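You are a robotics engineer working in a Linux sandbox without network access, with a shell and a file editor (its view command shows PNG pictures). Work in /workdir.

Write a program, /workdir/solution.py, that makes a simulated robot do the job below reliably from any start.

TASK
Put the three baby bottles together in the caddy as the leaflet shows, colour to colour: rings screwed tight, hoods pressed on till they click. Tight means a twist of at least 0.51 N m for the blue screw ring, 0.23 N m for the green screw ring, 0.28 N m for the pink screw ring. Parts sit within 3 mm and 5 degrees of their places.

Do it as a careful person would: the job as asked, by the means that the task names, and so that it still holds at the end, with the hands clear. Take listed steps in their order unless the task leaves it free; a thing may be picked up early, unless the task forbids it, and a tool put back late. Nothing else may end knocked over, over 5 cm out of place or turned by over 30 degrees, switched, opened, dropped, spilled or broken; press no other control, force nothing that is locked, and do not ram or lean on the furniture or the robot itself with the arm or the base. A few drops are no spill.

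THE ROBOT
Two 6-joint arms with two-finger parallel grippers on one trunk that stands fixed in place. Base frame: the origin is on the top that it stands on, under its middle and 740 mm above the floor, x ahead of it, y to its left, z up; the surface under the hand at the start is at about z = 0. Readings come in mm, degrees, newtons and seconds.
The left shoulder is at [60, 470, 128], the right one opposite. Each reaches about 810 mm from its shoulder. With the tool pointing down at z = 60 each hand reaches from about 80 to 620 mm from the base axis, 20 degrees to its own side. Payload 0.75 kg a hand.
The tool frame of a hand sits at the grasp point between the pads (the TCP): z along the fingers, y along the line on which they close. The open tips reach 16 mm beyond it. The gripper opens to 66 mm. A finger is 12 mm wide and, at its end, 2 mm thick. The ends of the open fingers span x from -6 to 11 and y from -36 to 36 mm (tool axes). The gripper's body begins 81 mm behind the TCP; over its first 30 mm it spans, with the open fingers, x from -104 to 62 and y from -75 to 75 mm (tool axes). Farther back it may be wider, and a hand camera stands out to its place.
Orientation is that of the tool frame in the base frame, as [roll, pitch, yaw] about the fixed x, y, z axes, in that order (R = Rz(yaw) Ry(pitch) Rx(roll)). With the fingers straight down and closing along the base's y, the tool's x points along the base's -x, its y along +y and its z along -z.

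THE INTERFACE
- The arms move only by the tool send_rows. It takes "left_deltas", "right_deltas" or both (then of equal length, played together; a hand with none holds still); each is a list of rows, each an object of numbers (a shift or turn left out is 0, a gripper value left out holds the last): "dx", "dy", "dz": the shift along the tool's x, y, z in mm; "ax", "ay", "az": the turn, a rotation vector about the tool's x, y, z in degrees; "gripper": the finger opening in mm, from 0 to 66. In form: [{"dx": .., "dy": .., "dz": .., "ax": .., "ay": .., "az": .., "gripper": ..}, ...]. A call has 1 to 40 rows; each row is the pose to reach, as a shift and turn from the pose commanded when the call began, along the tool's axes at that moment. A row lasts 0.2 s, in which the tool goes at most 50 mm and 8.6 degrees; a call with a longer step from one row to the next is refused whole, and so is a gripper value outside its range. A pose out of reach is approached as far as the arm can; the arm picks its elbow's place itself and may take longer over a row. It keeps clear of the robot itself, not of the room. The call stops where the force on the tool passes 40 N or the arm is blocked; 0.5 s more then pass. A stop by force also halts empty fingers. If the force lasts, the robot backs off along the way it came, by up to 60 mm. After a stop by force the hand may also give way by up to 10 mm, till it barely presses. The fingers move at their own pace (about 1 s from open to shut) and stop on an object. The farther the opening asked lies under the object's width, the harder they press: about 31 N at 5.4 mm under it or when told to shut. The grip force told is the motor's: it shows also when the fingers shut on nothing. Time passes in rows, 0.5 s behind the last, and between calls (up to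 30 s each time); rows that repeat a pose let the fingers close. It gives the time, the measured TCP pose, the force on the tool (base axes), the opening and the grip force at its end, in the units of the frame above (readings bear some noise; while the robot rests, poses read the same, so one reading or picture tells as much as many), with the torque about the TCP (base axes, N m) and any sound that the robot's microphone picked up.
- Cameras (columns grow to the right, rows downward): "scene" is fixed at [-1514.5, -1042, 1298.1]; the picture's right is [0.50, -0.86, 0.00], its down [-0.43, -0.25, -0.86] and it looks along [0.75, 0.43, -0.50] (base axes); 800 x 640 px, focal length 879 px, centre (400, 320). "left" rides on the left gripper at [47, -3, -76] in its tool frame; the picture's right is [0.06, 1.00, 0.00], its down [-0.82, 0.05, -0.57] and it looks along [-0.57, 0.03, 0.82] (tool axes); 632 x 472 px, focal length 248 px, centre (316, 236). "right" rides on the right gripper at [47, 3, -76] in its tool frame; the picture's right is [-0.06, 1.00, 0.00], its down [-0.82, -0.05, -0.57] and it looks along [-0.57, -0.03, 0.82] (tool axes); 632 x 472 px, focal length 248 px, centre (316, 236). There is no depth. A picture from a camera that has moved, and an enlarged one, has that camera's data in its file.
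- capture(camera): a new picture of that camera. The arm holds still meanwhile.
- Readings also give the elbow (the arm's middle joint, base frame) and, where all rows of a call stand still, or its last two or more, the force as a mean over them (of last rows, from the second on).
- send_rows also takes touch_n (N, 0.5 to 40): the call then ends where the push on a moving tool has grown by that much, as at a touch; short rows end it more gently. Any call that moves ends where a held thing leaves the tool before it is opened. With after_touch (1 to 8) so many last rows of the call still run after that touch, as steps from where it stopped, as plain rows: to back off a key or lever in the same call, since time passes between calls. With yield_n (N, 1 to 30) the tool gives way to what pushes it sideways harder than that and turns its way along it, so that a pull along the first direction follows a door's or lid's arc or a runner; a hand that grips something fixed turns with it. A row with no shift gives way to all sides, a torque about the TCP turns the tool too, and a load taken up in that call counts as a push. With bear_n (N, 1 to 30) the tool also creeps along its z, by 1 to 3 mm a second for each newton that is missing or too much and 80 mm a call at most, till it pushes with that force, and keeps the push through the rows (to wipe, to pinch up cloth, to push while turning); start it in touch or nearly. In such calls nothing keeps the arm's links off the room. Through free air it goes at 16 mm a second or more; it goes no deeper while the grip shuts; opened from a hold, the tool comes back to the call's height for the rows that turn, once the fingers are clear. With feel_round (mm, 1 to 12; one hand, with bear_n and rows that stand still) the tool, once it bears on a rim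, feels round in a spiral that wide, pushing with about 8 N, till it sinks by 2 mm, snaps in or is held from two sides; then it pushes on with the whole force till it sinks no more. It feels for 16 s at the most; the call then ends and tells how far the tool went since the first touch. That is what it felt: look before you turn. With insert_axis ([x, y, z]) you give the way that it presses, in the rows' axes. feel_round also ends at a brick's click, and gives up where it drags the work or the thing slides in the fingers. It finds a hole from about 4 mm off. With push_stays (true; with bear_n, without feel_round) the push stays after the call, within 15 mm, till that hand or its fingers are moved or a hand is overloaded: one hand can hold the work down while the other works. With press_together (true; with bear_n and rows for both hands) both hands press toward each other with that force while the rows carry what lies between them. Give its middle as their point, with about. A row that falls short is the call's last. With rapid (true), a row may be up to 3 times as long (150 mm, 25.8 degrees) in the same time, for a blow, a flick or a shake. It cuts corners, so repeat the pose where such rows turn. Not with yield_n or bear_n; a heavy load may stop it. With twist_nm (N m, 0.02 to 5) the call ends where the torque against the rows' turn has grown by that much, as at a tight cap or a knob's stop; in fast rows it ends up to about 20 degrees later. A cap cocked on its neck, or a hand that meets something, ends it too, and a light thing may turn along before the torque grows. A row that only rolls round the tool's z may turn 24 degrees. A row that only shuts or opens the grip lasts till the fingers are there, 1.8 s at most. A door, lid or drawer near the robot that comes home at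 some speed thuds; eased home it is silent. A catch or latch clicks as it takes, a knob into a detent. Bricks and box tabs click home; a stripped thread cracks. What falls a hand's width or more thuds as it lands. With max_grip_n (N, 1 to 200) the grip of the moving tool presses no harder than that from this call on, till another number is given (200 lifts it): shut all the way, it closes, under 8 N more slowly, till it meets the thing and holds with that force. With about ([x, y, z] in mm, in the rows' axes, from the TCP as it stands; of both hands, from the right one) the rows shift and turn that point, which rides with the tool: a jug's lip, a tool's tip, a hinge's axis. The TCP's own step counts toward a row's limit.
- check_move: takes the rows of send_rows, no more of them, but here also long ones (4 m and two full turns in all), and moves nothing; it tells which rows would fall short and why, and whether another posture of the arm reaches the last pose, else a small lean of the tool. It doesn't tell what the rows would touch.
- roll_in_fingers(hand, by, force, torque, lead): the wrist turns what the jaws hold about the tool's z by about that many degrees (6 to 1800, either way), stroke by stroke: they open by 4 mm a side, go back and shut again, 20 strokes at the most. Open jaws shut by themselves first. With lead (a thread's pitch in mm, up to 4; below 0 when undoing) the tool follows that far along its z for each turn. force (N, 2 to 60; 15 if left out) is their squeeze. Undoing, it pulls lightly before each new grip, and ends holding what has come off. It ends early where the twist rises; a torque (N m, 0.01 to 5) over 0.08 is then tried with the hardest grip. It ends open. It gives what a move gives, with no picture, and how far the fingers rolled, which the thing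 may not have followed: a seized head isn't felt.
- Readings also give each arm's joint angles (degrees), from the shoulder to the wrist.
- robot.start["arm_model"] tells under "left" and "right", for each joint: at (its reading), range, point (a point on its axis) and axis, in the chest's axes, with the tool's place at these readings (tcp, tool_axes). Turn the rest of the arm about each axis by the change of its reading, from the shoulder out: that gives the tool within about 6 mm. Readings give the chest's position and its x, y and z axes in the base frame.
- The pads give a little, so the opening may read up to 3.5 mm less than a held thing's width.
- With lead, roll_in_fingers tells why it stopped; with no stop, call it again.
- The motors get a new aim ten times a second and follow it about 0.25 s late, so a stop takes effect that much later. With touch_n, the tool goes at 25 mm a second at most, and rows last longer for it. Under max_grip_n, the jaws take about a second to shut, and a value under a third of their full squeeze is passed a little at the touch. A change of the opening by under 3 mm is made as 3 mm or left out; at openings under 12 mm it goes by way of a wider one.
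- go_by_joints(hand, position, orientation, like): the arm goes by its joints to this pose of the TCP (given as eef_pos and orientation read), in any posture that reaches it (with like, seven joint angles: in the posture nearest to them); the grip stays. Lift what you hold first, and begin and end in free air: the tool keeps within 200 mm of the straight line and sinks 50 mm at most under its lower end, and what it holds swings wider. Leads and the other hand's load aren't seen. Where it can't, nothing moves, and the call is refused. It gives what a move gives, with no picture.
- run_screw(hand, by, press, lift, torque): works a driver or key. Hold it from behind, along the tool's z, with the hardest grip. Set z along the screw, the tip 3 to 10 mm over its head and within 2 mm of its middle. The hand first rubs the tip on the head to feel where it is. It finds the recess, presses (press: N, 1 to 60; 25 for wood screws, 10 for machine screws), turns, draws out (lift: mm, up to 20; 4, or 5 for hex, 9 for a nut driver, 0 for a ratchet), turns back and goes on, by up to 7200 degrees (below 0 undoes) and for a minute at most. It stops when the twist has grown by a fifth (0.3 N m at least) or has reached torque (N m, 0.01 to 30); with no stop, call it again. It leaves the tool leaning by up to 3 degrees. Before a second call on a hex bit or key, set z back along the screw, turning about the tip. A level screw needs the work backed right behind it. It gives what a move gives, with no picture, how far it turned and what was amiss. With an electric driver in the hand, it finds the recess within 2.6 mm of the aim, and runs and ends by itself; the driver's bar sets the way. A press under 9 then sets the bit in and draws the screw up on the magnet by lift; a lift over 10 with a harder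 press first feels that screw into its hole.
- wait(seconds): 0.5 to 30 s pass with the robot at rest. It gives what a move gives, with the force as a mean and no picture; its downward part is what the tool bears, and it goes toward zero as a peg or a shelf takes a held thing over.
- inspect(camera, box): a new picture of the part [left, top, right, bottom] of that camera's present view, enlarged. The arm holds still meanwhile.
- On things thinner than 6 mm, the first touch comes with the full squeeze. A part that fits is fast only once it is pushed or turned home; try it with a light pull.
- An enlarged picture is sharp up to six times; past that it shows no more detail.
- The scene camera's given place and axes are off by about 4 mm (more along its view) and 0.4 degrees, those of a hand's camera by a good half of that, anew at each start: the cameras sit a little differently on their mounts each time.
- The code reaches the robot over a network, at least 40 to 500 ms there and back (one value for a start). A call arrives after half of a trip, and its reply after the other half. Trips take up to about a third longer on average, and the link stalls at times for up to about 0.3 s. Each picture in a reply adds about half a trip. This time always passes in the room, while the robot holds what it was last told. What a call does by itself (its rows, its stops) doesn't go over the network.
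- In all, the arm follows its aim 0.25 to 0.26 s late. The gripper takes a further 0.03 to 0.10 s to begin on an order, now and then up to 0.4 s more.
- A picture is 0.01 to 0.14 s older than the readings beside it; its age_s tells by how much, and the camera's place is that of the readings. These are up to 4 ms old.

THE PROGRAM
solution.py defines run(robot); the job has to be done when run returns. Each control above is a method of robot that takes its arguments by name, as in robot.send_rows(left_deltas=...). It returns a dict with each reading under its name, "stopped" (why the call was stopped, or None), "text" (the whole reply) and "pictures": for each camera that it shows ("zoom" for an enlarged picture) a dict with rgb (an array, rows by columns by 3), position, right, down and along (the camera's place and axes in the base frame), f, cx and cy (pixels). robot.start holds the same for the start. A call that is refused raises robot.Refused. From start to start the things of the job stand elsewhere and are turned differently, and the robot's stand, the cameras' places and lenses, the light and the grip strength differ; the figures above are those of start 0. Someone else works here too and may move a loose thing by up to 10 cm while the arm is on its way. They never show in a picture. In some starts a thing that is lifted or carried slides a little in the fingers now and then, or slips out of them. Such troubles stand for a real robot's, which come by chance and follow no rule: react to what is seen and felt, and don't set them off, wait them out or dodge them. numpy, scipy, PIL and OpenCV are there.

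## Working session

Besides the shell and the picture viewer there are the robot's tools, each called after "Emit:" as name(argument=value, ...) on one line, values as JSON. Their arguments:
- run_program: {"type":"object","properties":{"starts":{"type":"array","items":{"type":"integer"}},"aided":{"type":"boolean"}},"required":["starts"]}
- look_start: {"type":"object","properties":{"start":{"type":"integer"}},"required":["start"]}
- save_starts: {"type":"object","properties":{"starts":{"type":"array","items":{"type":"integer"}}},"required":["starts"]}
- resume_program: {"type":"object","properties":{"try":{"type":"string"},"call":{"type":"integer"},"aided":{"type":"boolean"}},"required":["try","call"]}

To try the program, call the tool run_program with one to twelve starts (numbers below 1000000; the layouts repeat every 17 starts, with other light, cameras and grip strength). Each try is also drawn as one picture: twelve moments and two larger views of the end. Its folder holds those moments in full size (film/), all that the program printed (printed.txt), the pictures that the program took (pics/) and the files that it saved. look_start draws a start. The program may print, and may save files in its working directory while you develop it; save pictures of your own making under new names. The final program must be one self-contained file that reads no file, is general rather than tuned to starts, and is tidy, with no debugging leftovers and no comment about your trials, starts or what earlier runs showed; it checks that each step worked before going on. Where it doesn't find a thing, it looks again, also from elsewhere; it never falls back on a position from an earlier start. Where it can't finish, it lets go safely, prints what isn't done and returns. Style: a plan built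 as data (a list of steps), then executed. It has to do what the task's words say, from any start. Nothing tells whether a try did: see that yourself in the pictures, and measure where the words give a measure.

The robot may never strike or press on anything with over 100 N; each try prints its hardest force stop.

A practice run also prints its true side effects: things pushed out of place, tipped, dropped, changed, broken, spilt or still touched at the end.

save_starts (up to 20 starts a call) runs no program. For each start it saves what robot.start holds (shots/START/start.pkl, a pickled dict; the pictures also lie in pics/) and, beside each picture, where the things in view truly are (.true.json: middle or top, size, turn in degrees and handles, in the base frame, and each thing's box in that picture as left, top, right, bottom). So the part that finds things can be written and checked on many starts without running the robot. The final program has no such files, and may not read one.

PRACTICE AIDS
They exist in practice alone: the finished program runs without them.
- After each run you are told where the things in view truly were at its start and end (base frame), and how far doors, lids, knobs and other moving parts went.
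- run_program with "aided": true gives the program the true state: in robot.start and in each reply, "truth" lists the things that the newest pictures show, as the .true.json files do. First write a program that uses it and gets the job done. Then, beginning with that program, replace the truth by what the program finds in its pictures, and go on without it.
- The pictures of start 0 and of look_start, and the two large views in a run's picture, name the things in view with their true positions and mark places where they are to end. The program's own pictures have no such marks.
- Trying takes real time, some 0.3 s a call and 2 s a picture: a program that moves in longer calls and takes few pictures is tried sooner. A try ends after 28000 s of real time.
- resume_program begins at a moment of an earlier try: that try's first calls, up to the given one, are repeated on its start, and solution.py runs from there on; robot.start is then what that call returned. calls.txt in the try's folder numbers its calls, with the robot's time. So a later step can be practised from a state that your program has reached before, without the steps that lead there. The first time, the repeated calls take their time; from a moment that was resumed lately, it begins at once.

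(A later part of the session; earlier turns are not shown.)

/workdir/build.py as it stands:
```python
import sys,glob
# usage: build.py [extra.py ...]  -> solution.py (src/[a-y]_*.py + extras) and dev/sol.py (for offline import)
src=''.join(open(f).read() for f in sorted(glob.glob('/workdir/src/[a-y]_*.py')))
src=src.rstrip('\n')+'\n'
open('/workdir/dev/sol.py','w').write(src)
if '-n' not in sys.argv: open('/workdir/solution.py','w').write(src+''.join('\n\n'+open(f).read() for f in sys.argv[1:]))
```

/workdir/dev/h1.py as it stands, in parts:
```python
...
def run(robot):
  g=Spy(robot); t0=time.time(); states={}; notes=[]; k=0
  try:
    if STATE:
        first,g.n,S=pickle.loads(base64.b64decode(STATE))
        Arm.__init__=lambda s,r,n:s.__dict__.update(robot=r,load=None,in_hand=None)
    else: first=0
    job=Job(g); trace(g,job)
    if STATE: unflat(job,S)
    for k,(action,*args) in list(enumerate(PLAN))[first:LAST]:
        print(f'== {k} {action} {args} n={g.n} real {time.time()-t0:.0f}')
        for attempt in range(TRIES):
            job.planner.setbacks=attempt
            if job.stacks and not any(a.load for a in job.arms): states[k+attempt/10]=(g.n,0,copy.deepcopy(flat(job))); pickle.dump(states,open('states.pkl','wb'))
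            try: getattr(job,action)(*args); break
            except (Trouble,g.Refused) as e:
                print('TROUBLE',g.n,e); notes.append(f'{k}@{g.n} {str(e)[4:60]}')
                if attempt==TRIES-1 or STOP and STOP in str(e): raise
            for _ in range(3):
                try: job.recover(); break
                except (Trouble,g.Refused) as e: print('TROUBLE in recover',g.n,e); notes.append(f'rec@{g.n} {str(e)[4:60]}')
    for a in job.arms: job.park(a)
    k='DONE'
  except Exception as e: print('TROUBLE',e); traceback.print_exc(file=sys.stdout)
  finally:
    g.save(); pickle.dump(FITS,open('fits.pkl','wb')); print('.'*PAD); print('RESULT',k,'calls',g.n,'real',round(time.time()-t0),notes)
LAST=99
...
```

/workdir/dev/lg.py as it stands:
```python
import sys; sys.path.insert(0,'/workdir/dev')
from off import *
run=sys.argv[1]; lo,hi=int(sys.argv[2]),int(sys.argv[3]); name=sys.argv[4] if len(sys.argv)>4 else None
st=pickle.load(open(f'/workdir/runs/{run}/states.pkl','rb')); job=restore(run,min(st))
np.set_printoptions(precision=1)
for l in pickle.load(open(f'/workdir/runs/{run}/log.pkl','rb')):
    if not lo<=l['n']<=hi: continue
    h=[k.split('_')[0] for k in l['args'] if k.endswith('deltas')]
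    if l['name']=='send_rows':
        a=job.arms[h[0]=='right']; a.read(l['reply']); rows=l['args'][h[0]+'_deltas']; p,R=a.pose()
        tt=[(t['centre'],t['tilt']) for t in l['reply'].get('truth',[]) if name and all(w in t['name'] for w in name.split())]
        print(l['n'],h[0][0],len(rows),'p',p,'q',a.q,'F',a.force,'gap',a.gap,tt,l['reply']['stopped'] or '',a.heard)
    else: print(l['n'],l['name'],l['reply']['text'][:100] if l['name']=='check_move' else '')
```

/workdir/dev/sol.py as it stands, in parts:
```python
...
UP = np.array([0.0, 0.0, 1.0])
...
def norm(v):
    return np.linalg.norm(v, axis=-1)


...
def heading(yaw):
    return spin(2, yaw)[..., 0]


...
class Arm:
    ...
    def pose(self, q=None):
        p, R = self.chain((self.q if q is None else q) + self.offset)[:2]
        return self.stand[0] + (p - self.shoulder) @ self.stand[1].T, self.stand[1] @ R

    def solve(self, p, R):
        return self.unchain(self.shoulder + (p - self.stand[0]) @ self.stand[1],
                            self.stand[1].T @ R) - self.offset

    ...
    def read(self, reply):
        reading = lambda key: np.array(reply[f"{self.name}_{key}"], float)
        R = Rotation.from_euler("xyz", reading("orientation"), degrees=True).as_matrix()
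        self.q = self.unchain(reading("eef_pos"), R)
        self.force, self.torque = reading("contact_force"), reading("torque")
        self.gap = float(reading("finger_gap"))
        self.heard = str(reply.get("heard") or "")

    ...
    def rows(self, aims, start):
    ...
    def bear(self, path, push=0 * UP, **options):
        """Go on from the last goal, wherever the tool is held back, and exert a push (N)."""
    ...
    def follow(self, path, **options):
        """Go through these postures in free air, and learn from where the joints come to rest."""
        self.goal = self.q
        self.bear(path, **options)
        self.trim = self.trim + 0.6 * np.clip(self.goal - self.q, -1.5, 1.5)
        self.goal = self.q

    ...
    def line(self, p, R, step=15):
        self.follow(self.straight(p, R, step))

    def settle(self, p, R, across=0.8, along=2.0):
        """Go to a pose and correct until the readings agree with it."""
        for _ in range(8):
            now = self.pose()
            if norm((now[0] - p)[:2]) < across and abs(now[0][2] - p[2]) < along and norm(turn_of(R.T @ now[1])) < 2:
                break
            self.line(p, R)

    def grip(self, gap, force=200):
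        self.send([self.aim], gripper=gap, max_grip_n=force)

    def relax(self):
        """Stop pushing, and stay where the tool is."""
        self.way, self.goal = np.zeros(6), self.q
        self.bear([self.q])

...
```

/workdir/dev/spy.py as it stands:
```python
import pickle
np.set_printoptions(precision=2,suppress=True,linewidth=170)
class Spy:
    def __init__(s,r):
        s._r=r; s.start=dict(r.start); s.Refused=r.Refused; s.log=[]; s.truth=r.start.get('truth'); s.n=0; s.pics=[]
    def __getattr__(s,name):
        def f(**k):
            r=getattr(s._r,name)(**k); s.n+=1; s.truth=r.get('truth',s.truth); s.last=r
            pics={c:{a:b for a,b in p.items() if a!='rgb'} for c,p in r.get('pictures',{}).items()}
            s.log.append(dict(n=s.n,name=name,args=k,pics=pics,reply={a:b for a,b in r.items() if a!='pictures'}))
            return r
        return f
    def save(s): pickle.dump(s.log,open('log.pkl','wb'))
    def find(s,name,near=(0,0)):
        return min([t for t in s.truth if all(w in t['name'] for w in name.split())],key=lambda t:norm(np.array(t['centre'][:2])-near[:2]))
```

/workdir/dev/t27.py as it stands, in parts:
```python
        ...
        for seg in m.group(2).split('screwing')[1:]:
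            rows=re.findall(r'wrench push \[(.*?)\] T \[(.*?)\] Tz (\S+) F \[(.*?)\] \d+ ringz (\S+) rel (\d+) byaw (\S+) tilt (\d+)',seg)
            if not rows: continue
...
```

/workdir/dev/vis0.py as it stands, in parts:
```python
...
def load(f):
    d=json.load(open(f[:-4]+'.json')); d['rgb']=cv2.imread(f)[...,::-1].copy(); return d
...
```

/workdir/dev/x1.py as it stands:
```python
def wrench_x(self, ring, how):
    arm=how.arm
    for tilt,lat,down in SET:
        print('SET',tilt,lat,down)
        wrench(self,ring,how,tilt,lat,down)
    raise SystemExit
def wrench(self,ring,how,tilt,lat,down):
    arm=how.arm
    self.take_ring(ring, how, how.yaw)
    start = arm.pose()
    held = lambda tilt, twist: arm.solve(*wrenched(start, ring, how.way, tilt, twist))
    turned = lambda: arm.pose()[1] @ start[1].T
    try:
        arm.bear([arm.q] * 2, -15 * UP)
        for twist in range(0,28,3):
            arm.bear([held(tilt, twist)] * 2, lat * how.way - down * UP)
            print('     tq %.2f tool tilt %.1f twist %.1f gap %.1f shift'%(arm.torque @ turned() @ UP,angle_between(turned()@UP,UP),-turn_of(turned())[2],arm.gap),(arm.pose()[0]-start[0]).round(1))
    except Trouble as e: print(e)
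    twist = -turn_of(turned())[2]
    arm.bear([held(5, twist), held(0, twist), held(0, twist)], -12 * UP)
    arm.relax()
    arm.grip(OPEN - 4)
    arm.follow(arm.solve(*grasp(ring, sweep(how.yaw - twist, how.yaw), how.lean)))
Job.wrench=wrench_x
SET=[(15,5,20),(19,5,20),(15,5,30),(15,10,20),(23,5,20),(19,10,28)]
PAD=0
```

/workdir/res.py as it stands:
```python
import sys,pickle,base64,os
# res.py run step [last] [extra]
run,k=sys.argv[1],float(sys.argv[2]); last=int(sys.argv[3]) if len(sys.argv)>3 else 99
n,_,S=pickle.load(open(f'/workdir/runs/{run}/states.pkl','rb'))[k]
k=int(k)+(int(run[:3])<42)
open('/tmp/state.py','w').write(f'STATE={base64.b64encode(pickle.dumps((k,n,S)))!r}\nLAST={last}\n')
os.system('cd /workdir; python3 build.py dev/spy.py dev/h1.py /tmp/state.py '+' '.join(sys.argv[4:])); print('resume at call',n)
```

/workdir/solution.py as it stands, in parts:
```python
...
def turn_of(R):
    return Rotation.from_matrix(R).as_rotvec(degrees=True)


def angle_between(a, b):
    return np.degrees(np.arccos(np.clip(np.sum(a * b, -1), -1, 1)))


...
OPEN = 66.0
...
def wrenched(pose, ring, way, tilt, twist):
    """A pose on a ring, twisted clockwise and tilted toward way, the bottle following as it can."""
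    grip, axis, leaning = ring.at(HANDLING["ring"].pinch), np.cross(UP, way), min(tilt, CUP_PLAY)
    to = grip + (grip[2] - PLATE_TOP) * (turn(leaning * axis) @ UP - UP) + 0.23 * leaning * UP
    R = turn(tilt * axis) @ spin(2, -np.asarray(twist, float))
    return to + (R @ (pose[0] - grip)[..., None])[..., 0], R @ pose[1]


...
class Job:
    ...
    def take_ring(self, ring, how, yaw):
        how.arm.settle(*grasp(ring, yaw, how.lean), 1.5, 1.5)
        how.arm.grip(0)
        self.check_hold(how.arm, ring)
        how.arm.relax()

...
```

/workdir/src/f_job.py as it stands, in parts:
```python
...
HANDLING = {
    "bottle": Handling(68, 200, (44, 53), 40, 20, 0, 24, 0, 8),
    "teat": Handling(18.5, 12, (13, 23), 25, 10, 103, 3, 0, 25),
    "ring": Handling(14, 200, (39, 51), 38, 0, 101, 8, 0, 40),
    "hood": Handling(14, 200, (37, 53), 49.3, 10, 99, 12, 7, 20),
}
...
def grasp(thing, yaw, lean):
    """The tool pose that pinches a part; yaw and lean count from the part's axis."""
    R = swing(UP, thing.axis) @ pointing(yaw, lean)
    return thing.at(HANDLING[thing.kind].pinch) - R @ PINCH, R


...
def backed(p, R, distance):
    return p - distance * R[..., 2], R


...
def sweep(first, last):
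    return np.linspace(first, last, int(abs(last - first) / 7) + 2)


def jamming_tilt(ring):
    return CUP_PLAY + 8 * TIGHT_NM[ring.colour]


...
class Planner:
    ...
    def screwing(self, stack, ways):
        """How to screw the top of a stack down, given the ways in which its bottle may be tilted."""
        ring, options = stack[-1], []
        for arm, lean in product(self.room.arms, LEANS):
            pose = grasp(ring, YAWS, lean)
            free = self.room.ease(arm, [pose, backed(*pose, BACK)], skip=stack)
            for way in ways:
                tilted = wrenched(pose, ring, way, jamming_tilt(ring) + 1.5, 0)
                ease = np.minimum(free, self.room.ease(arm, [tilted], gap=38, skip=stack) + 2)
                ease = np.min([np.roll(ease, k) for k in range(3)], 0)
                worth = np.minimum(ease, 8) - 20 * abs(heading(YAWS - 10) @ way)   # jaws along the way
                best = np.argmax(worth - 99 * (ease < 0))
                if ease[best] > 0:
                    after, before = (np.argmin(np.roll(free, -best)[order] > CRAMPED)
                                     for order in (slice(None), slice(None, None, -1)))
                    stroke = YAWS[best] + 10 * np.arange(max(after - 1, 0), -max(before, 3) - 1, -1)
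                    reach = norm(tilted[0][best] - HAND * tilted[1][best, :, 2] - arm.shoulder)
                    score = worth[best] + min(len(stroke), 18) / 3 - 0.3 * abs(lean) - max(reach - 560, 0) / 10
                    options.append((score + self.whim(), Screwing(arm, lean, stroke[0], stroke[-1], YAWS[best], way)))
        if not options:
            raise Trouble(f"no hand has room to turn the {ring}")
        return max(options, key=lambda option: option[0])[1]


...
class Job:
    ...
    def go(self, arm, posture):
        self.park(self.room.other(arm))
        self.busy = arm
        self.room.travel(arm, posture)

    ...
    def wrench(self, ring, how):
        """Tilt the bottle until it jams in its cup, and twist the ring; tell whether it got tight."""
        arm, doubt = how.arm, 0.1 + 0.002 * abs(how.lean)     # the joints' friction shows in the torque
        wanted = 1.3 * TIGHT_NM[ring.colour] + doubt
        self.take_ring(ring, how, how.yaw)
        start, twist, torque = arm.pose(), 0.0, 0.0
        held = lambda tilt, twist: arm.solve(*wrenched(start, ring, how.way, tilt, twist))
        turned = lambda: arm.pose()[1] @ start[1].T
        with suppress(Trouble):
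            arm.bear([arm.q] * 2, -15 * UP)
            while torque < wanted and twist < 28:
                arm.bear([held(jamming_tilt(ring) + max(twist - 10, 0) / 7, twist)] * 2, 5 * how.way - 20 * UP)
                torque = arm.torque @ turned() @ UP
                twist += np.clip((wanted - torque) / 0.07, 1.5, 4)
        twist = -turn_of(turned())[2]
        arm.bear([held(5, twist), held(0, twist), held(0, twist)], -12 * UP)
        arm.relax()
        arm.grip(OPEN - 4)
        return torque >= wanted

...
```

```bash
cd /workdir; cat > dev/t28.py <<'E'
import re,sys
s=open(f'/workdir/runs/{sys.argv[1]}/printed.txt').read()
for seg in s.split('SET')[1:]:
    print('SET',seg.split('\n')[0])
    R=re.findall(r'F \[.*?\] (\d+) ringz (\S+) rel (\d+) byaw (\S+) tilt (\d+) cad \[(.*?)\] (\S+) (.*)\n +tq (\S+) tool tilt (\S+) twist (\S+) gap (\S+)',seg)
    for i,n in ((8,'tq'),(2,'rel'),(3,'byaw'),(10,'twist'),(4,'tilt'),(0,'F')): print(f'  {n:6}',*[f'{r[i]:>6}' for r in R])
    if R: print('  cad',R[0][5:7],R[-1][5:7],'gap',R[0][11],'tool tilt',R[-1][9],set(r[7] for r in R))
print(re.findall('.*(?:HEARD|TROUBLE|stopped).*',s))
E
python3 dev/t28.py 047_start131
```

```text
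SET  15 5 20
  tq       0.13   0.41   0.52   0.66   0.86   1.10   1.25   1.34   1.31   1.34
  rel       119    118    115    113    110    108    106    105    105    104
  byaw   -105.0 -105.0 -105.0 -105.0 -105.0 -105.0 -105.0 -106.0 -108.0 -110.0
  twist     0.4    2.1    4.5    6.9    9.0   11.4   13.7   16.2   19.2   22.1
  tilt       13     13     13     14     14     14     14     14     14     14
  F          21     17     16     17     22     20     20     22     22     23
  cad ('265.0, -31.0', '172.0') ('265.0, -31.0', '172.0') gap 42.2 tool tilt 15.2 {''}
SET  19 5 20
  tq       0.10   0.63   0.89   1.11   1.06   1.04   0.75   0.79   0.86   0.97
  rel       104    103    104    103    103    103    102    102    101    101
  byaw   -110.0 -110.0 -112.0 -114.0 -116.0 -119.0 -123.0 -126.0 -128.0 -130.0
  twist     0.3    1.0    2.8    5.2    8.3   11.3   15.2   18.1   20.8   23.2
  tilt       12     12     13     13     13     13     12     12     12     12
  F          25     15     17     17     17     19     20     16     16     16
  cad ('265.0, -31.0', '172.0') ('265.0, -30.0', '172.0') gap 43.6 tool tilt 19.6 {''}
SET  15 5 30
  tq      -0.05   0.61   0.90   1.14   1.07   1.18   1.13   0.87   1.13   0.98
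  rel       101    101    101    100    100    100    101    100    100    100
  byaw   -129.0 -130.0 -131.0 -132.0 -134.0 -135.0 -136.0 -135.0 -136.0 -138.0
  twist     0.2    0.7    2.4    4.7    7.8   10.7   13.7   17.6   19.9   22.8
  tilt       13     14     14     14     14     14     14     14     13     14
  F          31     26     16     23     21     20     22     24     26     20
  cad ('265.0, -30.0', '172.0') ('265.0, -30.0', '172.0') gap 43.2 tool tilt 15.2 {''}
SET  15 10 20
  tq       0.03   0.59   0.94   1.05   1.21   1.35   1.32   1.21   1.06   0.88
  rel       100    100     99     99     99     99     98     98     98     98
  byaw   -138.0 -139.0 -140.0 -142.0 -144.0 -146.0 -148.0 -151.0 -154.0 -157.0
  twist    -0.0    0.7    2.5    4.9    7.3    9.8   13.0   16.3   19.7   23.3
  tilt       12     13     13     13     13     13     13     13     14     13
  F          26     14     18     19     22     21     21     20     20     23
  cad ('264.0, -31.0', '171.0') ('264.0, -31.0', '171.0') gap 42.8 tool tilt 15.5 {''}
SET  23 5 20
  tq      -0.13   0.36   0.84   0.88   0.89   0.88   0.84   0.81   0.74   0.72
  rel        99     99     99     99     99     99     99     99     98     98
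  byaw   -158.0 -159.0 -160.0 -162.0 -164.0 -166.0 -167.0 -168.0 -168.0 -169.0
  twist     0.2    1.3    2.7    5.2    8.4   11.5   14.6   17.9   21.1   24.2
  tilt       12     13     13     13     13     13     13     13     12     12
  F          26     20     13     17     16     17     15     16     16     15
  cad ('264.0, -31.0', '171.0') ('264.0, -31.0', '171.0') gap 43.8 tool tilt 23.3 {''}
SET  19 10 28
  tq       0.09   0.71   1.17   1.41   1.56   1.66   1.60   1.33   1.00   1.01
  rel        98     98     98     99     98     98     98     98     98     98
  byaw   -170.0 -170.0 -171.0 -173.0 -175.0 -177.0 -180.0  176.0  172.0  169.0
  twist    -0.1    0.5    1.7    3.7    6.0    8.5   11.6   15.4   19.3   22.3
  tilt       13     14     14     14     14     14     14     14     15     15
  F          24     21     24     27     29     29     31     27     27     27
  cad ('264.0, -31.0', '171.0') ('263.0, -31.0', '171.0') gap 42.4 tool tilt 19.7 {''}
[]
```

```bash
cd /workdir; sed -n '/^== 8 /,/^== 9 /p' runs/046_start131/printed.txt | cut -c1-175 | sed 's/wrench push//; s/  */ /g' | head -20;  python3 dev/lg.py 046_start131 279 294 "blue ring" | cut -c1-200; echo; grep -A24 "SET 15 5 20" runs/047_start131/printed.txt | cut -c1-150
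```

```text
== 8 tighten ['ring', 'blue'] n=252 real 648
 [252] screwing right lean 0 220.0..-110.0 wedge 90.0 [-0.99 0.14 0. ]
 [255] fit ring locate sup 0.71 seen 1.00 d [-0.4 -0.6 -0.2] -> [345.6 -44.2 118.8] tilt 0.2 | [348.0, -42.0, 119.0] yaw -100.0 tilt 0
 [281] [ -0. -0. -15.] T [ 0. -0.33 0. ] Tz 0.00 F [5.7 9.6 8.5] 14 ringz 113.0 rel 121 byaw -110.0 tilt 0 cad [265.0, -31.0] 172.0 
 [282] [ -5. 1. -20.] T [-0.27 0.52 -0.02] Tz 0.07 F [13.9 13.9 15.7] 25 ringz 115.0 rel 122 byaw -109.0 tilt 11 cad [265.0, -31.0] 172.0 
 [283] [ -5. 1. -20.] T [-0.01 0.32 0.19] Tz 0.20 F [11.5 7.6 14.6] 20 ringz 115.0 rel 119 byaw -109.0 tilt 11 cad [265.0, -31.0] 172.0 
 [284] [ -5. 1. -20.] T [0.09 0.31 0.37] Tz 0.35 F [ 6.6 2.4 11.7] 14 ringz 115.0 rel 116 byaw -109.0 tilt 12 cad [265.0, -31.0] 172.0 
 [285] [ -5. 1. -20.] T [0.02 0.56 0.54] Tz 0.54 F [ 8. 3.3 12.1] 15 ringz 115.0 rel 112 byaw -109.0 tilt 12 cad [265.0, -31.0] 172.0 
 [286] [ -5. 1. -20.] T [-0.24 0.87 0.59] Tz 0.68 F [ 9.7 6.5 14.7] 19 ringz 115.0 rel 111 byaw -110.0 tilt 12 cad [265.0, -31.0] 172.0 
 [287] [ -5. 1. -20.] T [-0.46 1.01 0.59] Tz 0.74 F [12.5 11.2 16.8] 24 ringz 115.0 rel 111 byaw -111.0 tilt 13 cad [265.0, -31.0] 172.0 
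 [288] [ -5. 1. -20.] T [-0.41 0.94 0.59] Tz 0.73 F [13.6 10.9 17.7] 25 ringz 116.0 rel 110 byaw -112.0 tilt 13 cad [265.0, -31.0] 172.0 
 [289] [ -5. 1. -20.] T [-0.48 0.93 0.53] Tz 0.69 F [12.4 10.1 18.4] 24 ringz 116.0 rel 110 byaw -113.0 tilt 13 cad [265.0, -31.0] 172.0 
 [290] [ -5. 1. -20.] T [-0.37 0.79 0.58] Tz 0.70 F [ 9.2 6. 15.6] 19 ringz 116.0 rel 110 byaw -114.0 tilt 13 cad [265.0, -31.0] 172.0 
 [291] [ -5. 1. -20.] T [-0.48 0.85 0.51] Tz 0.67 F [10.3 9.9 17.4] 23 ringz 116.0 rel 109 byaw -115.0 tilt 13 cad [265.0, -31.0] 172.0 
 [292] [ -5. 1. -20.] T [-0.46 0.69 0.45] Tz 0.60 F [11.9 10.8 17.3] 24 ringz 116.0 rel 109 byaw -116.0 tilt 14 cad [265.0, -31.0] 172.0 
 [293] [ -5. 1. -20.] T [-0.16 0.5 0.61] Tz 0.65 F [ 9.3 6.9 14.6] 19 ringz 117.0 rel 108 byaw -117.0 tilt 14 cad [265.0, -31.0] 172.0 
 [294] [ -0. -0. -12.] T [-0.02 -0.67 -0.01] Tz -0.01 F [ -7.9 -13.9 5.2] 17 ringz 114.0 rel 109 byaw -118.0 tilt 3 cad [265.0, -31.0] 172.0 
 [300] fit ring locate sup 0.82 seen 1.00 d [1. 0.2 0.1] -> [346.4 -44.2 113.1] tilt 0.1 | [348.0, -43.0, 113.0] yaw -8.0 tilt 0
 [300] fit ring check_top sup 0.89 seen 0.77 d [ 0.3 0.2 -0.2] -> [346.7 -44.1 112.8] tilt 0.9 | [348.0, -43.0, 113.0] yaw -8.0 tilt 0
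TROUBLE 300 the blue ring is not tight
279 r 1 p [346.4 -42.4 129.5] q [ 55.5  33.3  59.7   2.7  86.2 -36. ] F [ 7.7 11.   1.2] gap 42.2 [([347.0, -43.0, 114.0], 0)]  
280 r 2 p [346.3 -42.4 129.7] q [ 55.5  33.2  59.8   2.8  86.1 -36. ] F [5.4 7.8 1.5] gap 42.2 [([347.0, -43.0, 114.0], 0)]  
281 r 3 p [346.4 -43.3 128.6] q [ 55.4  32.9  60.4   2.9  85.7 -36.2] F [5.7 9.6 8.5] gap 42.2 [([348.0, -44.0, 113.0], 0)]  
282 r 4 p [326.5 -43.3 129. ] q [ 63.   26.7  72.  -12.3  76.2 -25.4] F [13.9 13.9 15.7] gap 42.2 [([331.0, -45.0, 115.0], 11)]  
283 r 3 p [326.2 -43.6 129. ] q [ 63.1  26.7  72.1 -12.4  76.3 -22.1] F [11.5  7.6 14.6] gap 42.2 [([330.0, -46.0, 115.0], 11)]  
284 r 3 p [325.9 -43.9 128.9] q [ 63.2  26.6  72.2 -12.5  76.3 -18.6] F [ 6.6  2.4 11.7] gap 42.2 [([330.0, -46.0, 115.0], 12)]  
285 r 3 p [325.5 -44.1 129.1] q [ 63.3  26.6  72.3 -12.7  76.3 -15. ] F [ 8.   3.3 12.1] gap 42.2 [([329.0, -46.0, 115.0], 12)]  
286 r 3 p [324.8 -44.1 129.1] q [ 63.6  26.6  72.4 -13.3  76.4 -11.9] F [ 9.7  6.5 14.7] gap 42.2 [([329.0, -46.0, 115.0], 12)]  
287 r 3 p [324.5 -44.  129.3] q [ 63.7  26.5  72.4 -13.5  76.4 -10.4] F [12.5 11.2 16.8] gap 42.2 [([328.0, -46.0, 115.0], 13)]  
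288 r 3 p [324.2 -44.1 129.6] q [ 63.8  26.4  72.7 -13.6  76.2  -8.8] F [13.6 10.9 17.7] gap 42.2 [([328.0, -46.0, 116.0], 13)]  
289 r 3 p [324.  -44.1 129.8] q [ 63.8  26.3  72.8 -13.8  76.1  -7.3] F [12.4 10.1 18.4] gap 42.2 [([328.0, -46.0, 116.0], 13)]  
290 r 3 p [323.8 -43.8 130. ] q [ 63.9  26.3  72.8 -13.9  76.   -5.7] F [ 9.2  6.  15.6] gap 42.2 [([328.0, -46.0, 116.0], 13)]  
291 r 3 p [323.3 -43.5 130.4] q [ 64.2  26.1  73.1 -14.4  75.7  -3.6] F [10.3  9.9 17.4] gap 42.2 [([327.0, -45.0, 116.0], 13)]  
292 r 3 p [323.1 -43.2 130.6] q [ 64.3  25.9  73.4 -14.6  75.4  -1.9] F [11.9 10.8 17.3] gap 42.2 [([327.0, -45.0, 116.0], 14)]  
293 r 3 p [322.7 -43.2 130.7] q [ 64.4  25.9  73.5 -14.8  75.4   0.2] F [ 9.3  6.9 14.6] gap 42.2 [([326.0, -45.0, 117.0], 14)]  
294 r 5 p [351.5 -46.5 127.7] q [ 55.   33.3  59.9   2.   86.1 -12.9] F [ -7.9 -13.9   5.2] gap 42.0 [([352.0, -47.0, 114.0], 3)]  

SET 15 5 20
  [281] wrench push [ -0.  -0. -15.] T [ 0.01 -0.07 -0.03] Tz -0.03 F [ 6.3 11.   7. ] 14 ringz 113.0 rel 120 byaw -107.0 tilt 1 cad [265.0, -31.0] 17
  [282] wrench push [ -5.   1. -20.] T [0.22 1.25 0.14] Tz 0.13 F [11.3  9.  15.2] 21 ringz 115.0 rel 119 byaw -105.0 tilt 13 cad [265.0, -31.0] 172.0
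     tq 0.13 tool tilt 14.7 twist 0.4 gap 42.2 shift [-20.4  -0.5   0.4]
  [283] wrench push [ -5.   1. -20.] T [-0.17  0.92  0.34] Tz 0.41 F [ 6.3  1.4 15.7] 17 ringz 115.0 rel 118 byaw -105.0 tilt 13 cad [265.0, -31.0] 17
     tq 0.41 tool tilt 15.1 twist 2.1 gap 42.2 shift [-21.   -0.3   0.5]
  [284] wrench push [ -5.   1. -20.] T [0.01 0.86 0.5 ] Tz 0.52 F [  0.4 -10.1  12.4] 16 ringz 115.0 rel 115 byaw -105.0 tilt 13 cad [265.0, -31.0] 17
     tq 0.52 tool tilt 15.0 twist 4.5 gap 42.2 shift [-21.3  -0.2   0.7]
  [285] wrench push [ -5.   1. -20.] T [0.06 0.57 0.67] Tz 0.66 F [ -2.  -13.7   9.9] 17 ringz 116.0 rel 113 byaw -105.0 tilt 14 cad [265.0, -31.0] 17
     tq 0.66 tool tilt 15.1 twist 6.9 gap 42.2 shift [-21.3   0.1   0.9]
  [286] wrench push [ -5.   1. -20.] T [-0.12  0.57  0.83] Tz 0.86 F [ -5.  -17.5  11.7] 22 ringz 116.0 rel 110 byaw -105.0 tilt 14 cad [265.0, -31.0]
     tq 0.86 tool tilt 15.1 twist 9.0 gap 42.0 shift [-21.3   0.2   1. ]
  [287] wrench push [ -5.   1. -20.] T [-0.52  1.02  0.95] Tz 1.10 F [ 2.  -6.9 19. ] 20 ringz 116.0 rel 108 byaw -105.0 tilt 14 cad [265.0, -31.0] 17
     tq 1.10 tool tilt 15.1 twist 11.4 gap 42.0 shift [-21.4   0.6   1.2]
  [288] wrench push [ -5.   1. -20.] T [-0.56  1.02  1.09] Tz 1.24 F [ 0.5 -7.1 19. ] 20 ringz 116.0 rel 106 byaw -105.0 tilt 14 cad [265.0, -31.0] 17
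     tq 1.25 tool tilt 15.2 twist 13.7 gap 42.0 shift [-21.4   0.7   1.4]
  [289] wrench push [ -5.   1. -20.] T [-0.27  0.62  1.28] Tz 1.33 F [ -3.4 -15.   15.1] 22 ringz 116.0 rel 105 byaw -106.0 tilt 14 cad [265.0, -31.0]
     tq 1.34 tool tilt 15.1 twist 16.2 gap 42.0 shift [-21.3   0.7   1.6]
  [290] wrench push [ -5.   1. -20.] T [-0.28  0.66  1.25] Tz 1.31 F [ -3.3 -15.   15.4] 22 ringz 116.0 rel 105 byaw -108.0 tilt 14 cad [265.0, -31.0]
     tq 1.31 tool tilt 15.2 twist 19.2 gap 42.0 shift [-21.5   0.9   1.7]
  [291] wrench push [ -5.   1. -20.] T [-0.22  0.62  1.3 ] Tz 1.34 F [ -3.2 -17.9  14.5] 23 ringz 116.0 rel 104 byaw -110.0 tilt 14 cad [265.0, -31.0]
     tq 1.34 tool tilt 15.2 twist 22.1 gap 42.0 shift [-21.4   1.1   2. ]
  [292] wrench push [ -0.  -0. -12.] T [ 0.05 -0.63  0.02] Tz 0.02 F [ -7.6 -11.8   4.1] 15 ringz 113.0 rel 105 byaw -111.0 tilt 2 cad [265.0, -30.0] 
SET 19 5 20
  [298] wrench push [ -0.  -0. -15.] T [0.15 0.1  0.01] Tz 0.01 F [ 7.6 11.1  9.5] 16 ringz 113.0 rel 104 byaw -110.0 tilt 1 cad [265.0, -31.0] 172.0 
```

```bash
cd /workdir; python3 - <<'E'
import sys; sys.path.insert(0,'dev'); from ed import *
sub('f_job.py','''                arm.bear([held(jamming_tilt(ring) + max(twist - 10, 0) / 7, twist)] * 2, 5 * how.way - 20 * UP)
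''','''                more = min(twist / 3, 5) * (norm(arm.force) < 32)
                arm.bear([held(jamming_tilt(ring), twist)] * 2, (5 + more) * how.way - (20 + more) * UP)
''')
sub('f_job.py','jamming_tilt(ring) + 1.5, 0)','jamming_tilt(ring), 0)')
E
cat > dev/x2.py <<'E'
exec(open('/workdir/dev/x1.py').read()) if False else None
def run_down_x(self,ring,how):
    arm=how.arm; g=self.robot; H=HANDLING['ring']
    for lean,yaws in((-30,(390,330)),(30,(210,150))):
      if lean!=how.lean:
        arm.line(*backed(*arm.pose(),65)); self.go(arm,arm.solve(*backed(*grasp(ring,yaws[0],lean),65))); arm.line(*backed(*grasp(ring,yaws[0],lean),8))
      for yaw in yaws:
        arm.follow(arm.solve(*grasp(ring,sweep(yaws[0],yaw),lean)))
        for h in (14,11,8,5):
          HANDLING['ring']=H._replace(pinch=h); out=[]
          for back,up in((0,0),(3,0),(-3,0),(0,2.5),(0,-2.5)):
            p,R=grasp(ring,yaw,lean); arm.settle(p-back*np.sign(lean)*heading(yaw)+up*UP,R,1.2,1.2); c0=np.array(g.find('blue ring')['centre']); z0=arm.pose()[0][2]
            arm.grip(0); t=g.find('blue ring'); out.append(f"gap {arm.gap:.0f} mv {norm(t['centre']-c0):.0f} up {arm.pose()[0][2]-z0:.0f}"); arm.relax(); arm.grip(62)
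          print('GRIP',lean,yaw,h,' | '.join(out))
    raise SystemExit
Job.run_down=run_down_x
PAD=0
E
python3 res.py 046_start127 8 9 dev/x2.py
```

```text
resume at call 244
```

Emit:
resume_program(try="046_start127", call=244, aided=true)

```text
start 127: the program ran to its end; ended at 806 s after 407 calls; force stops 0; side effects: none; picture: runs/048_start127/film.png
truly, at the start (base frame, mm): bottle caddy middle [191.0, -36.0, 17.0], turned 21.0 degrees; blue baby bottle middle [186.0, -220.0, 53.0], turned 80.0 degrees; bottle teat middle [399.0, 19.0, 20.0], turned -14.0 degrees; green baby bottle middle [377.0, -104.0, 53.0], turned 134.0 degrees; bottle teat middle [377.0, 528.0, 20.0], turned -21.0 degrees; pink baby bottle middle [157.0, -364.0, 53.0], turned 44.0 degrees; bottle teat middle [223.0, 390.0, 20.0], turned 0.0 degrees; blue screw ring middle [303.0, 288.0, 8.0], turned 6.0 degrees; blue bottle hood middle [210.0, 164.0, 26.0], turned -117.0 degrees; green screw ring middle [212.0, 296.0, 8.0], turned -103.0 degrees; green bottle hood middle [306.0, -291.0, 26.0], turned 94.0 degrees; pink screw ring middle [407.0, 214.0, 8.0], turned 68.0 degrees; pink bottle hood middle [506.0, -252.0, 26.0], turned 108.0 degrees; baby bottle leaflet middle [608.0, 52.0, 133.0], turned -84.0 degrees
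truly, at the end (base frame, mm): bottle caddy middle [191.0, -36.0, 17.0], turned 21.0 degrees; blue baby bottle middle [112.0, -66.0, 63.0], turned 99.0 degrees; bottle teat middle [113.0, -66.0, 133.0], turned 24.0 degrees; green baby bottle middle [191.0, -36.0, 63.0], turned 173.0 degrees; pink baby bottle middle [269.0, -6.0, 63.0], turned -28.0 degrees; bottle teat middle [192.0, -35.0, 133.0], turned 134.0 degrees; blue screw ring middle [112.0, -66.0, 119.0], turned 16.0 degrees; blue bottle hood middle [210.0, 164.0, 26.0], turned -117.0 degrees; green screw ring middle [212.0, 296.0, 8.0], turned -103.0 degrees; green bottle hood middle [306.0, -291.0, 26.0], turned 94.0 degrees; pink screw ring middle [407.0, 214.0, 8.0], turned 68.0 degrees; pink bottle hood middle [506.0, -252.0, 26.0], turned 108.0 degrees
== 8 tighten ['ring', 'blue'] n=244 real 0
  [244] screwing right lean -30 390.0..280.0 wedge 310.0 [0.94 0.35 0.  ]
  [250] fit ring locate sup 0.87 seen 1.00 d [0.2 0.  0. ] -> [111.6 -67.6 119. ] tilt 0.2 | [112.0, -66.0, 119.0] yaw 26.0 tilt 0
GRIP -30 390 14 gap 42 mv 3 up 1 | gap 46 mv 1 up -1 | gap 42 mv 1 up 1 | gap 42 mv 1 up -0 | gap 46 mv 1 up -0
GRIP -30 390 11 gap 46 mv 0 up -0 | gap 46 mv 1 up 0 | gap 46 mv 1 up -1 | gap 44 mv 2 up 0 | gap 46 mv 0 up -2
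GRIP -30 390 8 gap 46 mv 1 up 1 | gap 46 mv 1 up 1 | gap 46 mv 1 up 1 | gap 46 mv 0 up -1 | gap 46 mv 1 up -1
GRIP -30 390 5 gap 46 mv 1 up -0 | gap 46 mv 0 up -0 | gap 46 mv 1 up 2 | gap 46 mv 1 up -2 | gap 46 mv 1 up -1
GRIP -30 330 14 gap 42 mv 2 up 2 | gap 46 mv 0 up -1 | gap 46 mv 0 up -1 | gap 42 mv 3 up 3 | gap 46 mv 1 up -1
GRIP -30 330 11 gap 46 mv 1 up 0 | gap 46 mv 1 up -0 | gap 46 mv 1 up 1 | gap 42 mv 2 up 1 | gap 46 mv 3 up -0
GRIP -30 330 8 gap 46 mv 2 up 0 | gap 46 mv 1 up -0 | gap 46 mv 1 up 0 | gap 46 mv 1 up 0 | gap 46 mv 1 up -1
GRIP -30 330 5 gap 46 mv 2 up 0 | gap 46 mv 2 up 0 | gap 46 mv 0 up 1 | gap 46 mv 1 up 1 | gap 46 mv 2 up 0
GRIP 30 210 14 gap 46 mv 1 up -0 | gap 42 mv 1 up 0 | gap 42 mv 1 up 0 | gap 42 mv 0 up -0 | gap 46 mv 1 up 2
GRIP 30 210 11 gap 46 mv 1 up -1 | gap 46 mv 0 up -0 | gap 46 mv 0 up 1 | gap 42 mv 0 up 0 | gap 46 mv 0 up 0
GRIP 30 210 8 gap 46 mv 1 up -1 | gap 46 mv 1 up -1 | gap 46 mv 0 up 0 | gap 46 mv 0 up -0 | gap 46 mv 0 up -0
GRIP 30 210 5 gap 46 mv 1 up 0 | gap 46 mv 1 up 0 | gap 46 mv 1 up 0 | gap 46 mv 1 up 0 | gap 46 mv 2 up -2
GRIP 30 150 14 gap 46 mv 0 up -1 | gap 46 mv 1 up -0 | gap 42 mv 2 up 1 | gap 42 mv 0 up -0 | gap 46 mv 1 up -1
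GRIP 30 150 11 gap 46 mv 2 up 1 | gap 46 mv 1 up -1 | gap 46 mv 0 up -0 | gap 46 mv 1 up 1 | gap 46 mv 1 up -1
GRIP 30 150 8 gap 46 mv 0 up 0 | gap 46 mv 1 up 0 | gap 46 mv 2 up 2 | gap 46 mv 1 up 0 | gap 46 mv 1 up -1
GRIP 30 150 5 gap 46 mv 1 up -0 | gap 46 mv 1 up -0 | gap 46 mv 0 up -0 | gap 46 mv 2 up 2 | gap 46 mv 1 up -1

RESULT 8 calls 651 real 1171 []
```

```bash
cd /workdir; cat > dev/x1.py <<'E'
def wrench_x(self, ring, how):
    arm=how.arm; H=HANDLING['ring']
    for h in SET:
        print('SET',h); HANDLING['ring']=H._replace(pinch=h)
        try: wrench(self,ring,how)
        except Trouble as e: print('TROUBLE',e); arm.relax(); arm.grip(62)
    raise SystemExit
def wrench(self,ring,how):
    arm=how.arm
    self.take_ring(ring, how, how.yaw)
    start = arm.pose()
    held = lambda tilt, twist: arm.solve(*wrenched(start, ring, how.way, tilt, twist))
    turned = lambda: arm.pose()[1] @ start[1].T
    try:
        arm.bear([arm.q] * 2, -15 * UP)
        for twist in range(0,28,3):
            more = min(twist / 3, 5) * (norm(arm.force) < 32)
            arm.bear([held(jamming_tilt(ring), twist)] * 2, (5 + more) * how.way - (20 + more) * UP)
            print('     tq %.2f tool tilt %.1f twist %.1f gap %.1f shift'%(arm.torque @ turned() @ UP,angle_between(turned()@UP,UP),-turn_of(turned())[2],arm.gap),(arm.pose()[0]-start[0]).round(1))
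    except Trouble as e: print(e)
    twist = -turn_of(turned())[2]
    arm.bear([held(5, twist), held(0, twist), held(0, twist)], -12 * UP)
    arm.relax()
    arm.grip(OPEN - 4)
    arm.follow(arm.solve(*grasp(ring, sweep(how.yaw - twist, how.yaw), how.lean)))
Job.wrench=wrench_x
HANDLING['ring']=HANDLING['ring']._replace(pinch=7)
SET=[7,7,15.5,15.5,7,15.5,4,4]
PAD=0
E
python3 res.py 046_start127 8 9 dev/x1.py; sed -i 's/^    g.save(); pickle.dump(FITS/    g.save(); pickle.dump(FITS/' dev/h1.py; sed -i 's/^PAD=0$/PAD=3000/' solution.py
```

```text
resume at call 244
```

Emit:
resume_program(try="046_start127", call=244, aided=true)

```text
start 127: the program ran to its end; ended at 599 s after 191 calls; force stops 0; side effects: none; picture: runs/049_start127/film.png
truly, at the start (base frame, mm): bottle caddy middle [191.0, -36.0, 17.0], turned 21.0 degrees; blue baby bottle middle [186.0, -220.0, 53.0], turned 80.0 degrees; bottle teat middle [399.0, 19.0, 20.0], turned -14.0 degrees; green baby bottle middle [377.0, -104.0, 53.0], turned 134.0 degrees; bottle teat middle [377.0, 528.0, 20.0], turned -21.0 degrees; pink baby bottle middle [157.0, -364.0, 53.0], turned 44.0 degrees; bottle teat middle [223.0, 390.0, 20.0], turned 0.0 degrees; blue screw ring middle [303.0, 288.0, 8.0], turned 6.0 degrees; blue bottle hood middle [210.0, 164.0, 26.0], turned -117.0 degrees; green screw ring middle [212.0, 296.0, 8.0], turned -103.0 degrees; green bottle hood middle [306.0, -291.0, 26.0], turned 94.0 degrees; pink screw ring middle [407.0, 214.0, 8.0], turned 68.0 degrees; pink bottle hood middle [506.0, -252.0, 26.0], turned 108.0 degrees; baby bottle leaflet middle [608.0, 52.0, 133.0], turned -84.0 degrees
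truly, at the end (base frame, mm): bottle caddy middle [194.0, -38.0, 17.0], turned 19.0 degrees; blue baby bottle middle [116.0, -65.0, 63.0], turned -106.0 degrees; bottle teat middle [117.0, -66.0, 132.0], turned 173.0 degrees; green baby bottle middle [194.0, -37.0, 63.0], turned 172.0 degrees; pink baby bottle middle [273.0, -9.0, 63.0], turned -29.0 degrees; bottle teat middle [195.0, -37.0, 133.0], turned 136.0 degrees; blue screw ring middle [116.0, -65.0, 113.0], turned -26.0 degrees; blue bottle hood middle [210.0, 164.0, 26.0], turned -117.0 degrees; green screw ring middle [212.0, 296.0, 8.0], turned -103.0 degrees; green bottle hood middle [306.0, -291.0, 26.0], turned 94.0 degrees; pink screw ring middle [407.0, 214.0, 8.0], turned 68.0 degrees; pink bottle hood middle [506.0, -252.0, 26.0], turned 108.0 degrees
.........................................................................................................................................................................................................................................................................................................................................................................................................................................................................................................................................................................................................................................................................................................................................................................................................................................................................................................................................................................................................................................................................................................................................................................................................................................................................................................................................................................................................................................................................................................................................................................................................................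...........................................................................................................................................................................................................................................................................................................................................................................................................................................................................................................................................................................................................................................................................................................................................................................................................................................................................................................................................
RESULT 8 calls 435 real 541 []
```

```bash
cd /workdir; python3 dev/t28.py 049_start127
```

```text
SET  7
  tq      -0.03   0.42   0.48   0.71   0.63   0.58   0.69   0.76   0.78   0.81
  rel        96     93     90     88     86     86     86     85     85     84
  byaw     51.0   51.0   51.0   50.0   49.0   47.0   44.0   43.0   41.0   39.0
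  twist    -0.8    2.4    5.2    8.0   11.0   13.9   16.8   19.2   22.0   24.6
  tilt       12     12     12     12     12     12     12     12     12     11
  F          24     16     14     17     16     16     17     16     17     17
  cad ('191.0, -36.0', '21.0') ('192.0, -37.0', '20.0') gap 46.4 tool tilt 13.7 {''}
SET  7
  tq       0.13   0.57   0.50   0.60   0.93   0.77   0.51   0.51   0.62   0.72
  rel        85     84     84     84     84     84     84     84     84     85
  byaw     37.0   35.0   32.0   30.0   28.0   25.0   21.0   18.0   16.0   13.0
  twist    -1.0    1.5    4.9    7.4   10.2   13.6   17.4   20.3   22.8   25.4
  tilt       10      9      9      9      9      9      9     10     10     10
  F          24     15     15     17     19     18     18     18     17     18
  cad ('192.0, -37.0', '20.0') ('192.0, -37.0', '20.0') gap 46.7 tool tilt 15.3 {''}
SET  15.5
  tq       0.17   0.69   0.75   0.80   0.72   0.78   0.79   0.75   0.79   0.70
  rel        85     84     85     84     84     84     85     84     84     84
  byaw     12.0   12.0   10.0    9.0    8.0    7.0    5.0    4.0    3.0    2.0
  twist    -0.8    1.2    3.8    7.1   10.1   13.3   15.9   18.4   21.2   24.3
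  tilt       11     11     11     11     11     12     12     12     12     12
  F          25     15     17     18     17     21     18     18     18     18
  cad ('192.0, -37.0', '20.0') ('193.0, -37.0', '20.0') gap 42.9 tool tilt 13.8 {''}
SET  15.5
  tq      -0.04   0.64   0.68   0.78   0.77   0.75   0.76   0.86   0.85   0.81
  rel        84     84     84     83     83     83     83     83     82     82
  byaw      4.0    3.0    1.0   -1.0   -4.0   -8.0  -10.0  -13.0  -15.0  -18.0
  twist    -0.5    1.4    4.2    7.1   10.3   13.7   16.5   19.1   21.9   25.0
  tilt       11     11     11     11     11     11     11     11     11     11
  F          25     17     16     17     18     19     19     18     19     20
  cad ('193.0, -37.0', '20.0') ('193.0, -37.0', '20.0') gap 41.8 tool tilt 14.1 {''}
SET  7
  tq       0.05   0.42   0.69   0.65   0.77   0.87   0.76   0.66   0.63   0.67
  rel        82     82     82     81     82     81     81     81     81     81
  byaw    -19.0  -22.0  -24.0  -27.0  -30.0  -32.0  -35.0  -39.0  -42.0  -45.0
  twist    -0.6    2.2    4.7    7.8   10.4   13.1   16.1   19.8   22.9   26.0
  tilt       10     10     10     10     10     10     10     11     11     11
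  F          24     15     16     17     17     17     18     17     18     18
  cad ('193.0, -38.0', '20.0') ('193.0, -38.0', '20.0') gap 46.7 tool tilt 14.8 {''}
SET  15.5
  tq      -0.08   0.75   0.87   0.80   0.88   0.96   0.81   0.95   0.76   0.59
  rel        81     81     80     80     81     80     80     80     80     79
  byaw    -46.0  -48.0  -49.0  -51.0  -53.0  -54.0  -56.0  -58.0  -60.0  -61.0
  twist    -0.3    1.9    4.0    6.8    9.3   12.5   15.2   18.1   21.3   25.2
  tilt       12     11     11     11     11     11     11     11     11     12
  F          22     20     17     19     18     18     18     18     18     19
  cad ('193.0, -38.0', '20.0') ('194.0, -38.0', '20.0') gap 42.6 tool tilt 13.5 {''}
SET  4
  tq      -0.12   0.43   0.53   0.55   0.52   0.55   0.60   0.73   0.82   0.84
  rel        79     80     79     79     79     79     79     79     79     79
  byaw    -63.0  -64.0  -65.0  -66.0  -68.0  -71.0  -72.0  -73.0  -75.0  -77.0
  twist    -0.3    2.2    4.9    7.9   11.1   14.2   17.0   19.3   21.7   24.5
  tilt        9      9      9     10     10     10     10     10     10     10
  F          25     16     14     15     16     15     16     16     17     17
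  cad ('194.0, -38.0', '20.0') ('194.0, -38.0', '19.0') gap 47.5 tool tilt 13.6 {''}
SET  4
  tq       0.08   0.56   0.58   0.59   0.64   0.58   0.57   0.73   0.58   0.69
  rel        79     79     79     78     78     79     79     79     78     78
  byaw    -79.0  -81.0  -84.0  -86.0  -89.0  -93.0  -96.0  -99.0 -101.0 -104.0
  twist    -0.7    1.7    4.6    7.7   10.7   14.0   16.9   20.1   22.7   25.7
  tilt       10     10      9     10     10     10     10     10     10     10
  F          23     16     16     18     18     19     19     18     18     18
  cad ('194.0, -38.0', '19.0') ('194.0, -38.0', '19.0') gap 46.4 tool tilt 14.8 {''}
[]
```

```bash
cd /workdir; cat > dev/t29.py <<'E'
from off import *
for run in sys.argv[1:] if (sys:=__import__('sys')) else []:
    st=pickle.load(open(f'/workdir/runs/{run}/states.pkl','rb')); L=pickle.load(open(f'/workdir/runs/{run}/log.pkl','rb'))
    for k,c in((8,'blue'),(10,'green'),(12,'pink')):
        if k not in st: continue
        lo=st[k][0]; hi=min([st[j][0] for j in st if j>k]+[9999]); rows=[]
        for l in L:
            if lo<l['n']<=hi and l['name']=='send_rows':
                T={t['name']:t for t in l['reply'].get('truth',[])}; a,b=T.get(c+' screw ring'),T.get(c+' baby bottle')
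                h=[x.split('_')[0] for x in l['args'] if x.endswith('deltas')][0]; r=l['args'][h+'_deltas']; gap=l['reply'][h+'_finger_gap']
                if a and b: rows.append((l['n'],len(r),gap,a['yaw'],b['yaw'],a['centre'][2],l['reply'][h+'_contact_force'][2],norm([r[-1][x] for x in('ax','ay','az')])))
        s=''
        for u,v in zip(rows,rows[1:]):
            if v[2]<50 and v[7]>25: s+=f" [{v[7]:.0f} ring {(u[3]-v[3]+10)%360-10:.0f} bot {(u[4]-v[4]+10)%360-10:.0f} z{v[5]:.0f} F{v[6]:.0f}]"
        print(run,c,s)
E
cd dev; python3 t29.py 046_start119 046_start122 046_start127 046_start131 046_start132
```

```text
046_start119 blue  [124 ring 124 bot 6 z118 F11] [137 ring 138 bot 8 z116 F7] [68 ring 68 bot 28 z116 F6] [123 ring 123 bot 2 z114 F12] [137 ring 137 bot 9 z113 F1]
046_start119 green  [125 ring 125 bot 2 z118 F9] [139 ring 139 bot 4 z116 F7] [55 ring 55 bot 2 z116 F4] [125 ring 124 bot 2 z114 F11] [138 ring 138 bot 31 z113 F9] [27 ring 28 bot 27 z113 F4]
046_start119 pink  [124 ring 122 bot 5 z118 F8] [124 ring 122 bot 3 z116 F9] [124 ring 122 bot 5 z115 F9] [124 ring 123 bot 2 z113 F8] [91 ring 90 bot 49 z113 F8]
046_start122 blue  [122 ring 122 bot 3 z118 F10] [48 ring 48 bot 1 z117 F5] [122 ring 122 bot 6 z116 F10] [48 ring 48 bot 1 z115 F4] [122 ring 121 bot 6 z114 F10] [48 ring 48 bot 2 z114 F8] [100 ring 99 bot 49 z113 F12]
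046_start122 green  [126 ring 125 bot 2 z118 F13] [139 ring 139 bot 3 z116 F10] [56 ring 56 bot 2 z116 F6] [125 ring 124 bot 3 z114 F7] [138 ring 138 bot 30 z113 F7] [27 ring 28 bot 28 z113 F10]
046_start122 pink  [123 ring 123 bot 2 z118 F9] [27 ring 27 bot 1 z117 F7] [123 ring 123 bot 2 z116 F8] [27 ring 27 bot 1 z116 F7] [123 ring 122 bot 4 z114 F6] [27 ring 27 bot 1 z114 F6] [123 ring 123 bot 19 z113 F8] [27 ring 27 bot 27 z113 F8]
046_start127 blue 
046_start127 green  [124 ring 123 bot 2 z118 F15] [138 ring 138 bot 4 z116 F5] [68 ring 69 bot 8 z116 F9] [123 ring 122 bot 4 z114 F12] [137 ring 137 bot 29 z113 F11]
046_start127 pink  [126 ring 126 bot 5 z118 F4] [139 ring 138 bot 56 z117 F6] [55 ring 56 bot 20 z116 F5] [125 ring 124 bot 6 z115 F14] [138 ring 138 bot 15 z114 F9] [27 ring 28 bot 11 z114 F-0]
046_start131 blue  [124 ring 123 bot 19 z118 F17] [138 ring 138 bot 8 z117 F8] [68 ring 69 bot 4 z116 F12] [123 ring 123 bot 2 z114 F7] [137 ring 136 bot 17 z113 F11]
046_start131 green  [126 ring 124 bot 2 z118 F9] [139 ring 140 bot 3 z116 F9] [56 ring 56 bot 21 z116 F1] [125 ring 124 bot 1 z114 F10] [138 ring 138 bot 17 z113 F6] [27 ring 28 bot 27 z113 F9]
046_start131 pink  [124 ring 123 bot 6 z118 F7] [116 ring 117 bot 4 z117 F9] [124 ring 123 bot 3 z115 F11] [116 ring 117 bot 18 z114 F8] [124 ring 124 bot 30 z113 F10]
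046_start132 blue  [121 ring 119 bot 5 z118 F9] [120 ring 119 bot 6 z116 F10] [120 ring 119 bot 2 z115 F12] [121 ring 119 bot 3 z114 F11] [121 ring 119 bot 38 z113 F10]
046_start132 green  [126 ring 125 bot 7 z118 F11] [139 ring 139 bot 8 z116 F6] [56 ring 56 bot 4 z116 F0] [125 ring 124 bot 2 z114 F10] [138 ring 138 bot 19 z113 F8] [28 ring 28 bot 28 z113 F8]
046_start132 pink  [126 ring 124 bot 5 z118 F10] [139 ring 139 bot 3 z116 F2] [55 ring 56 bot 11 z116 F0] [124 ring 124 bot 6 z115 F13] [138 ring 138 bot 16 z113 F8] [28 ring 28 bot 28 z113 F9]
```

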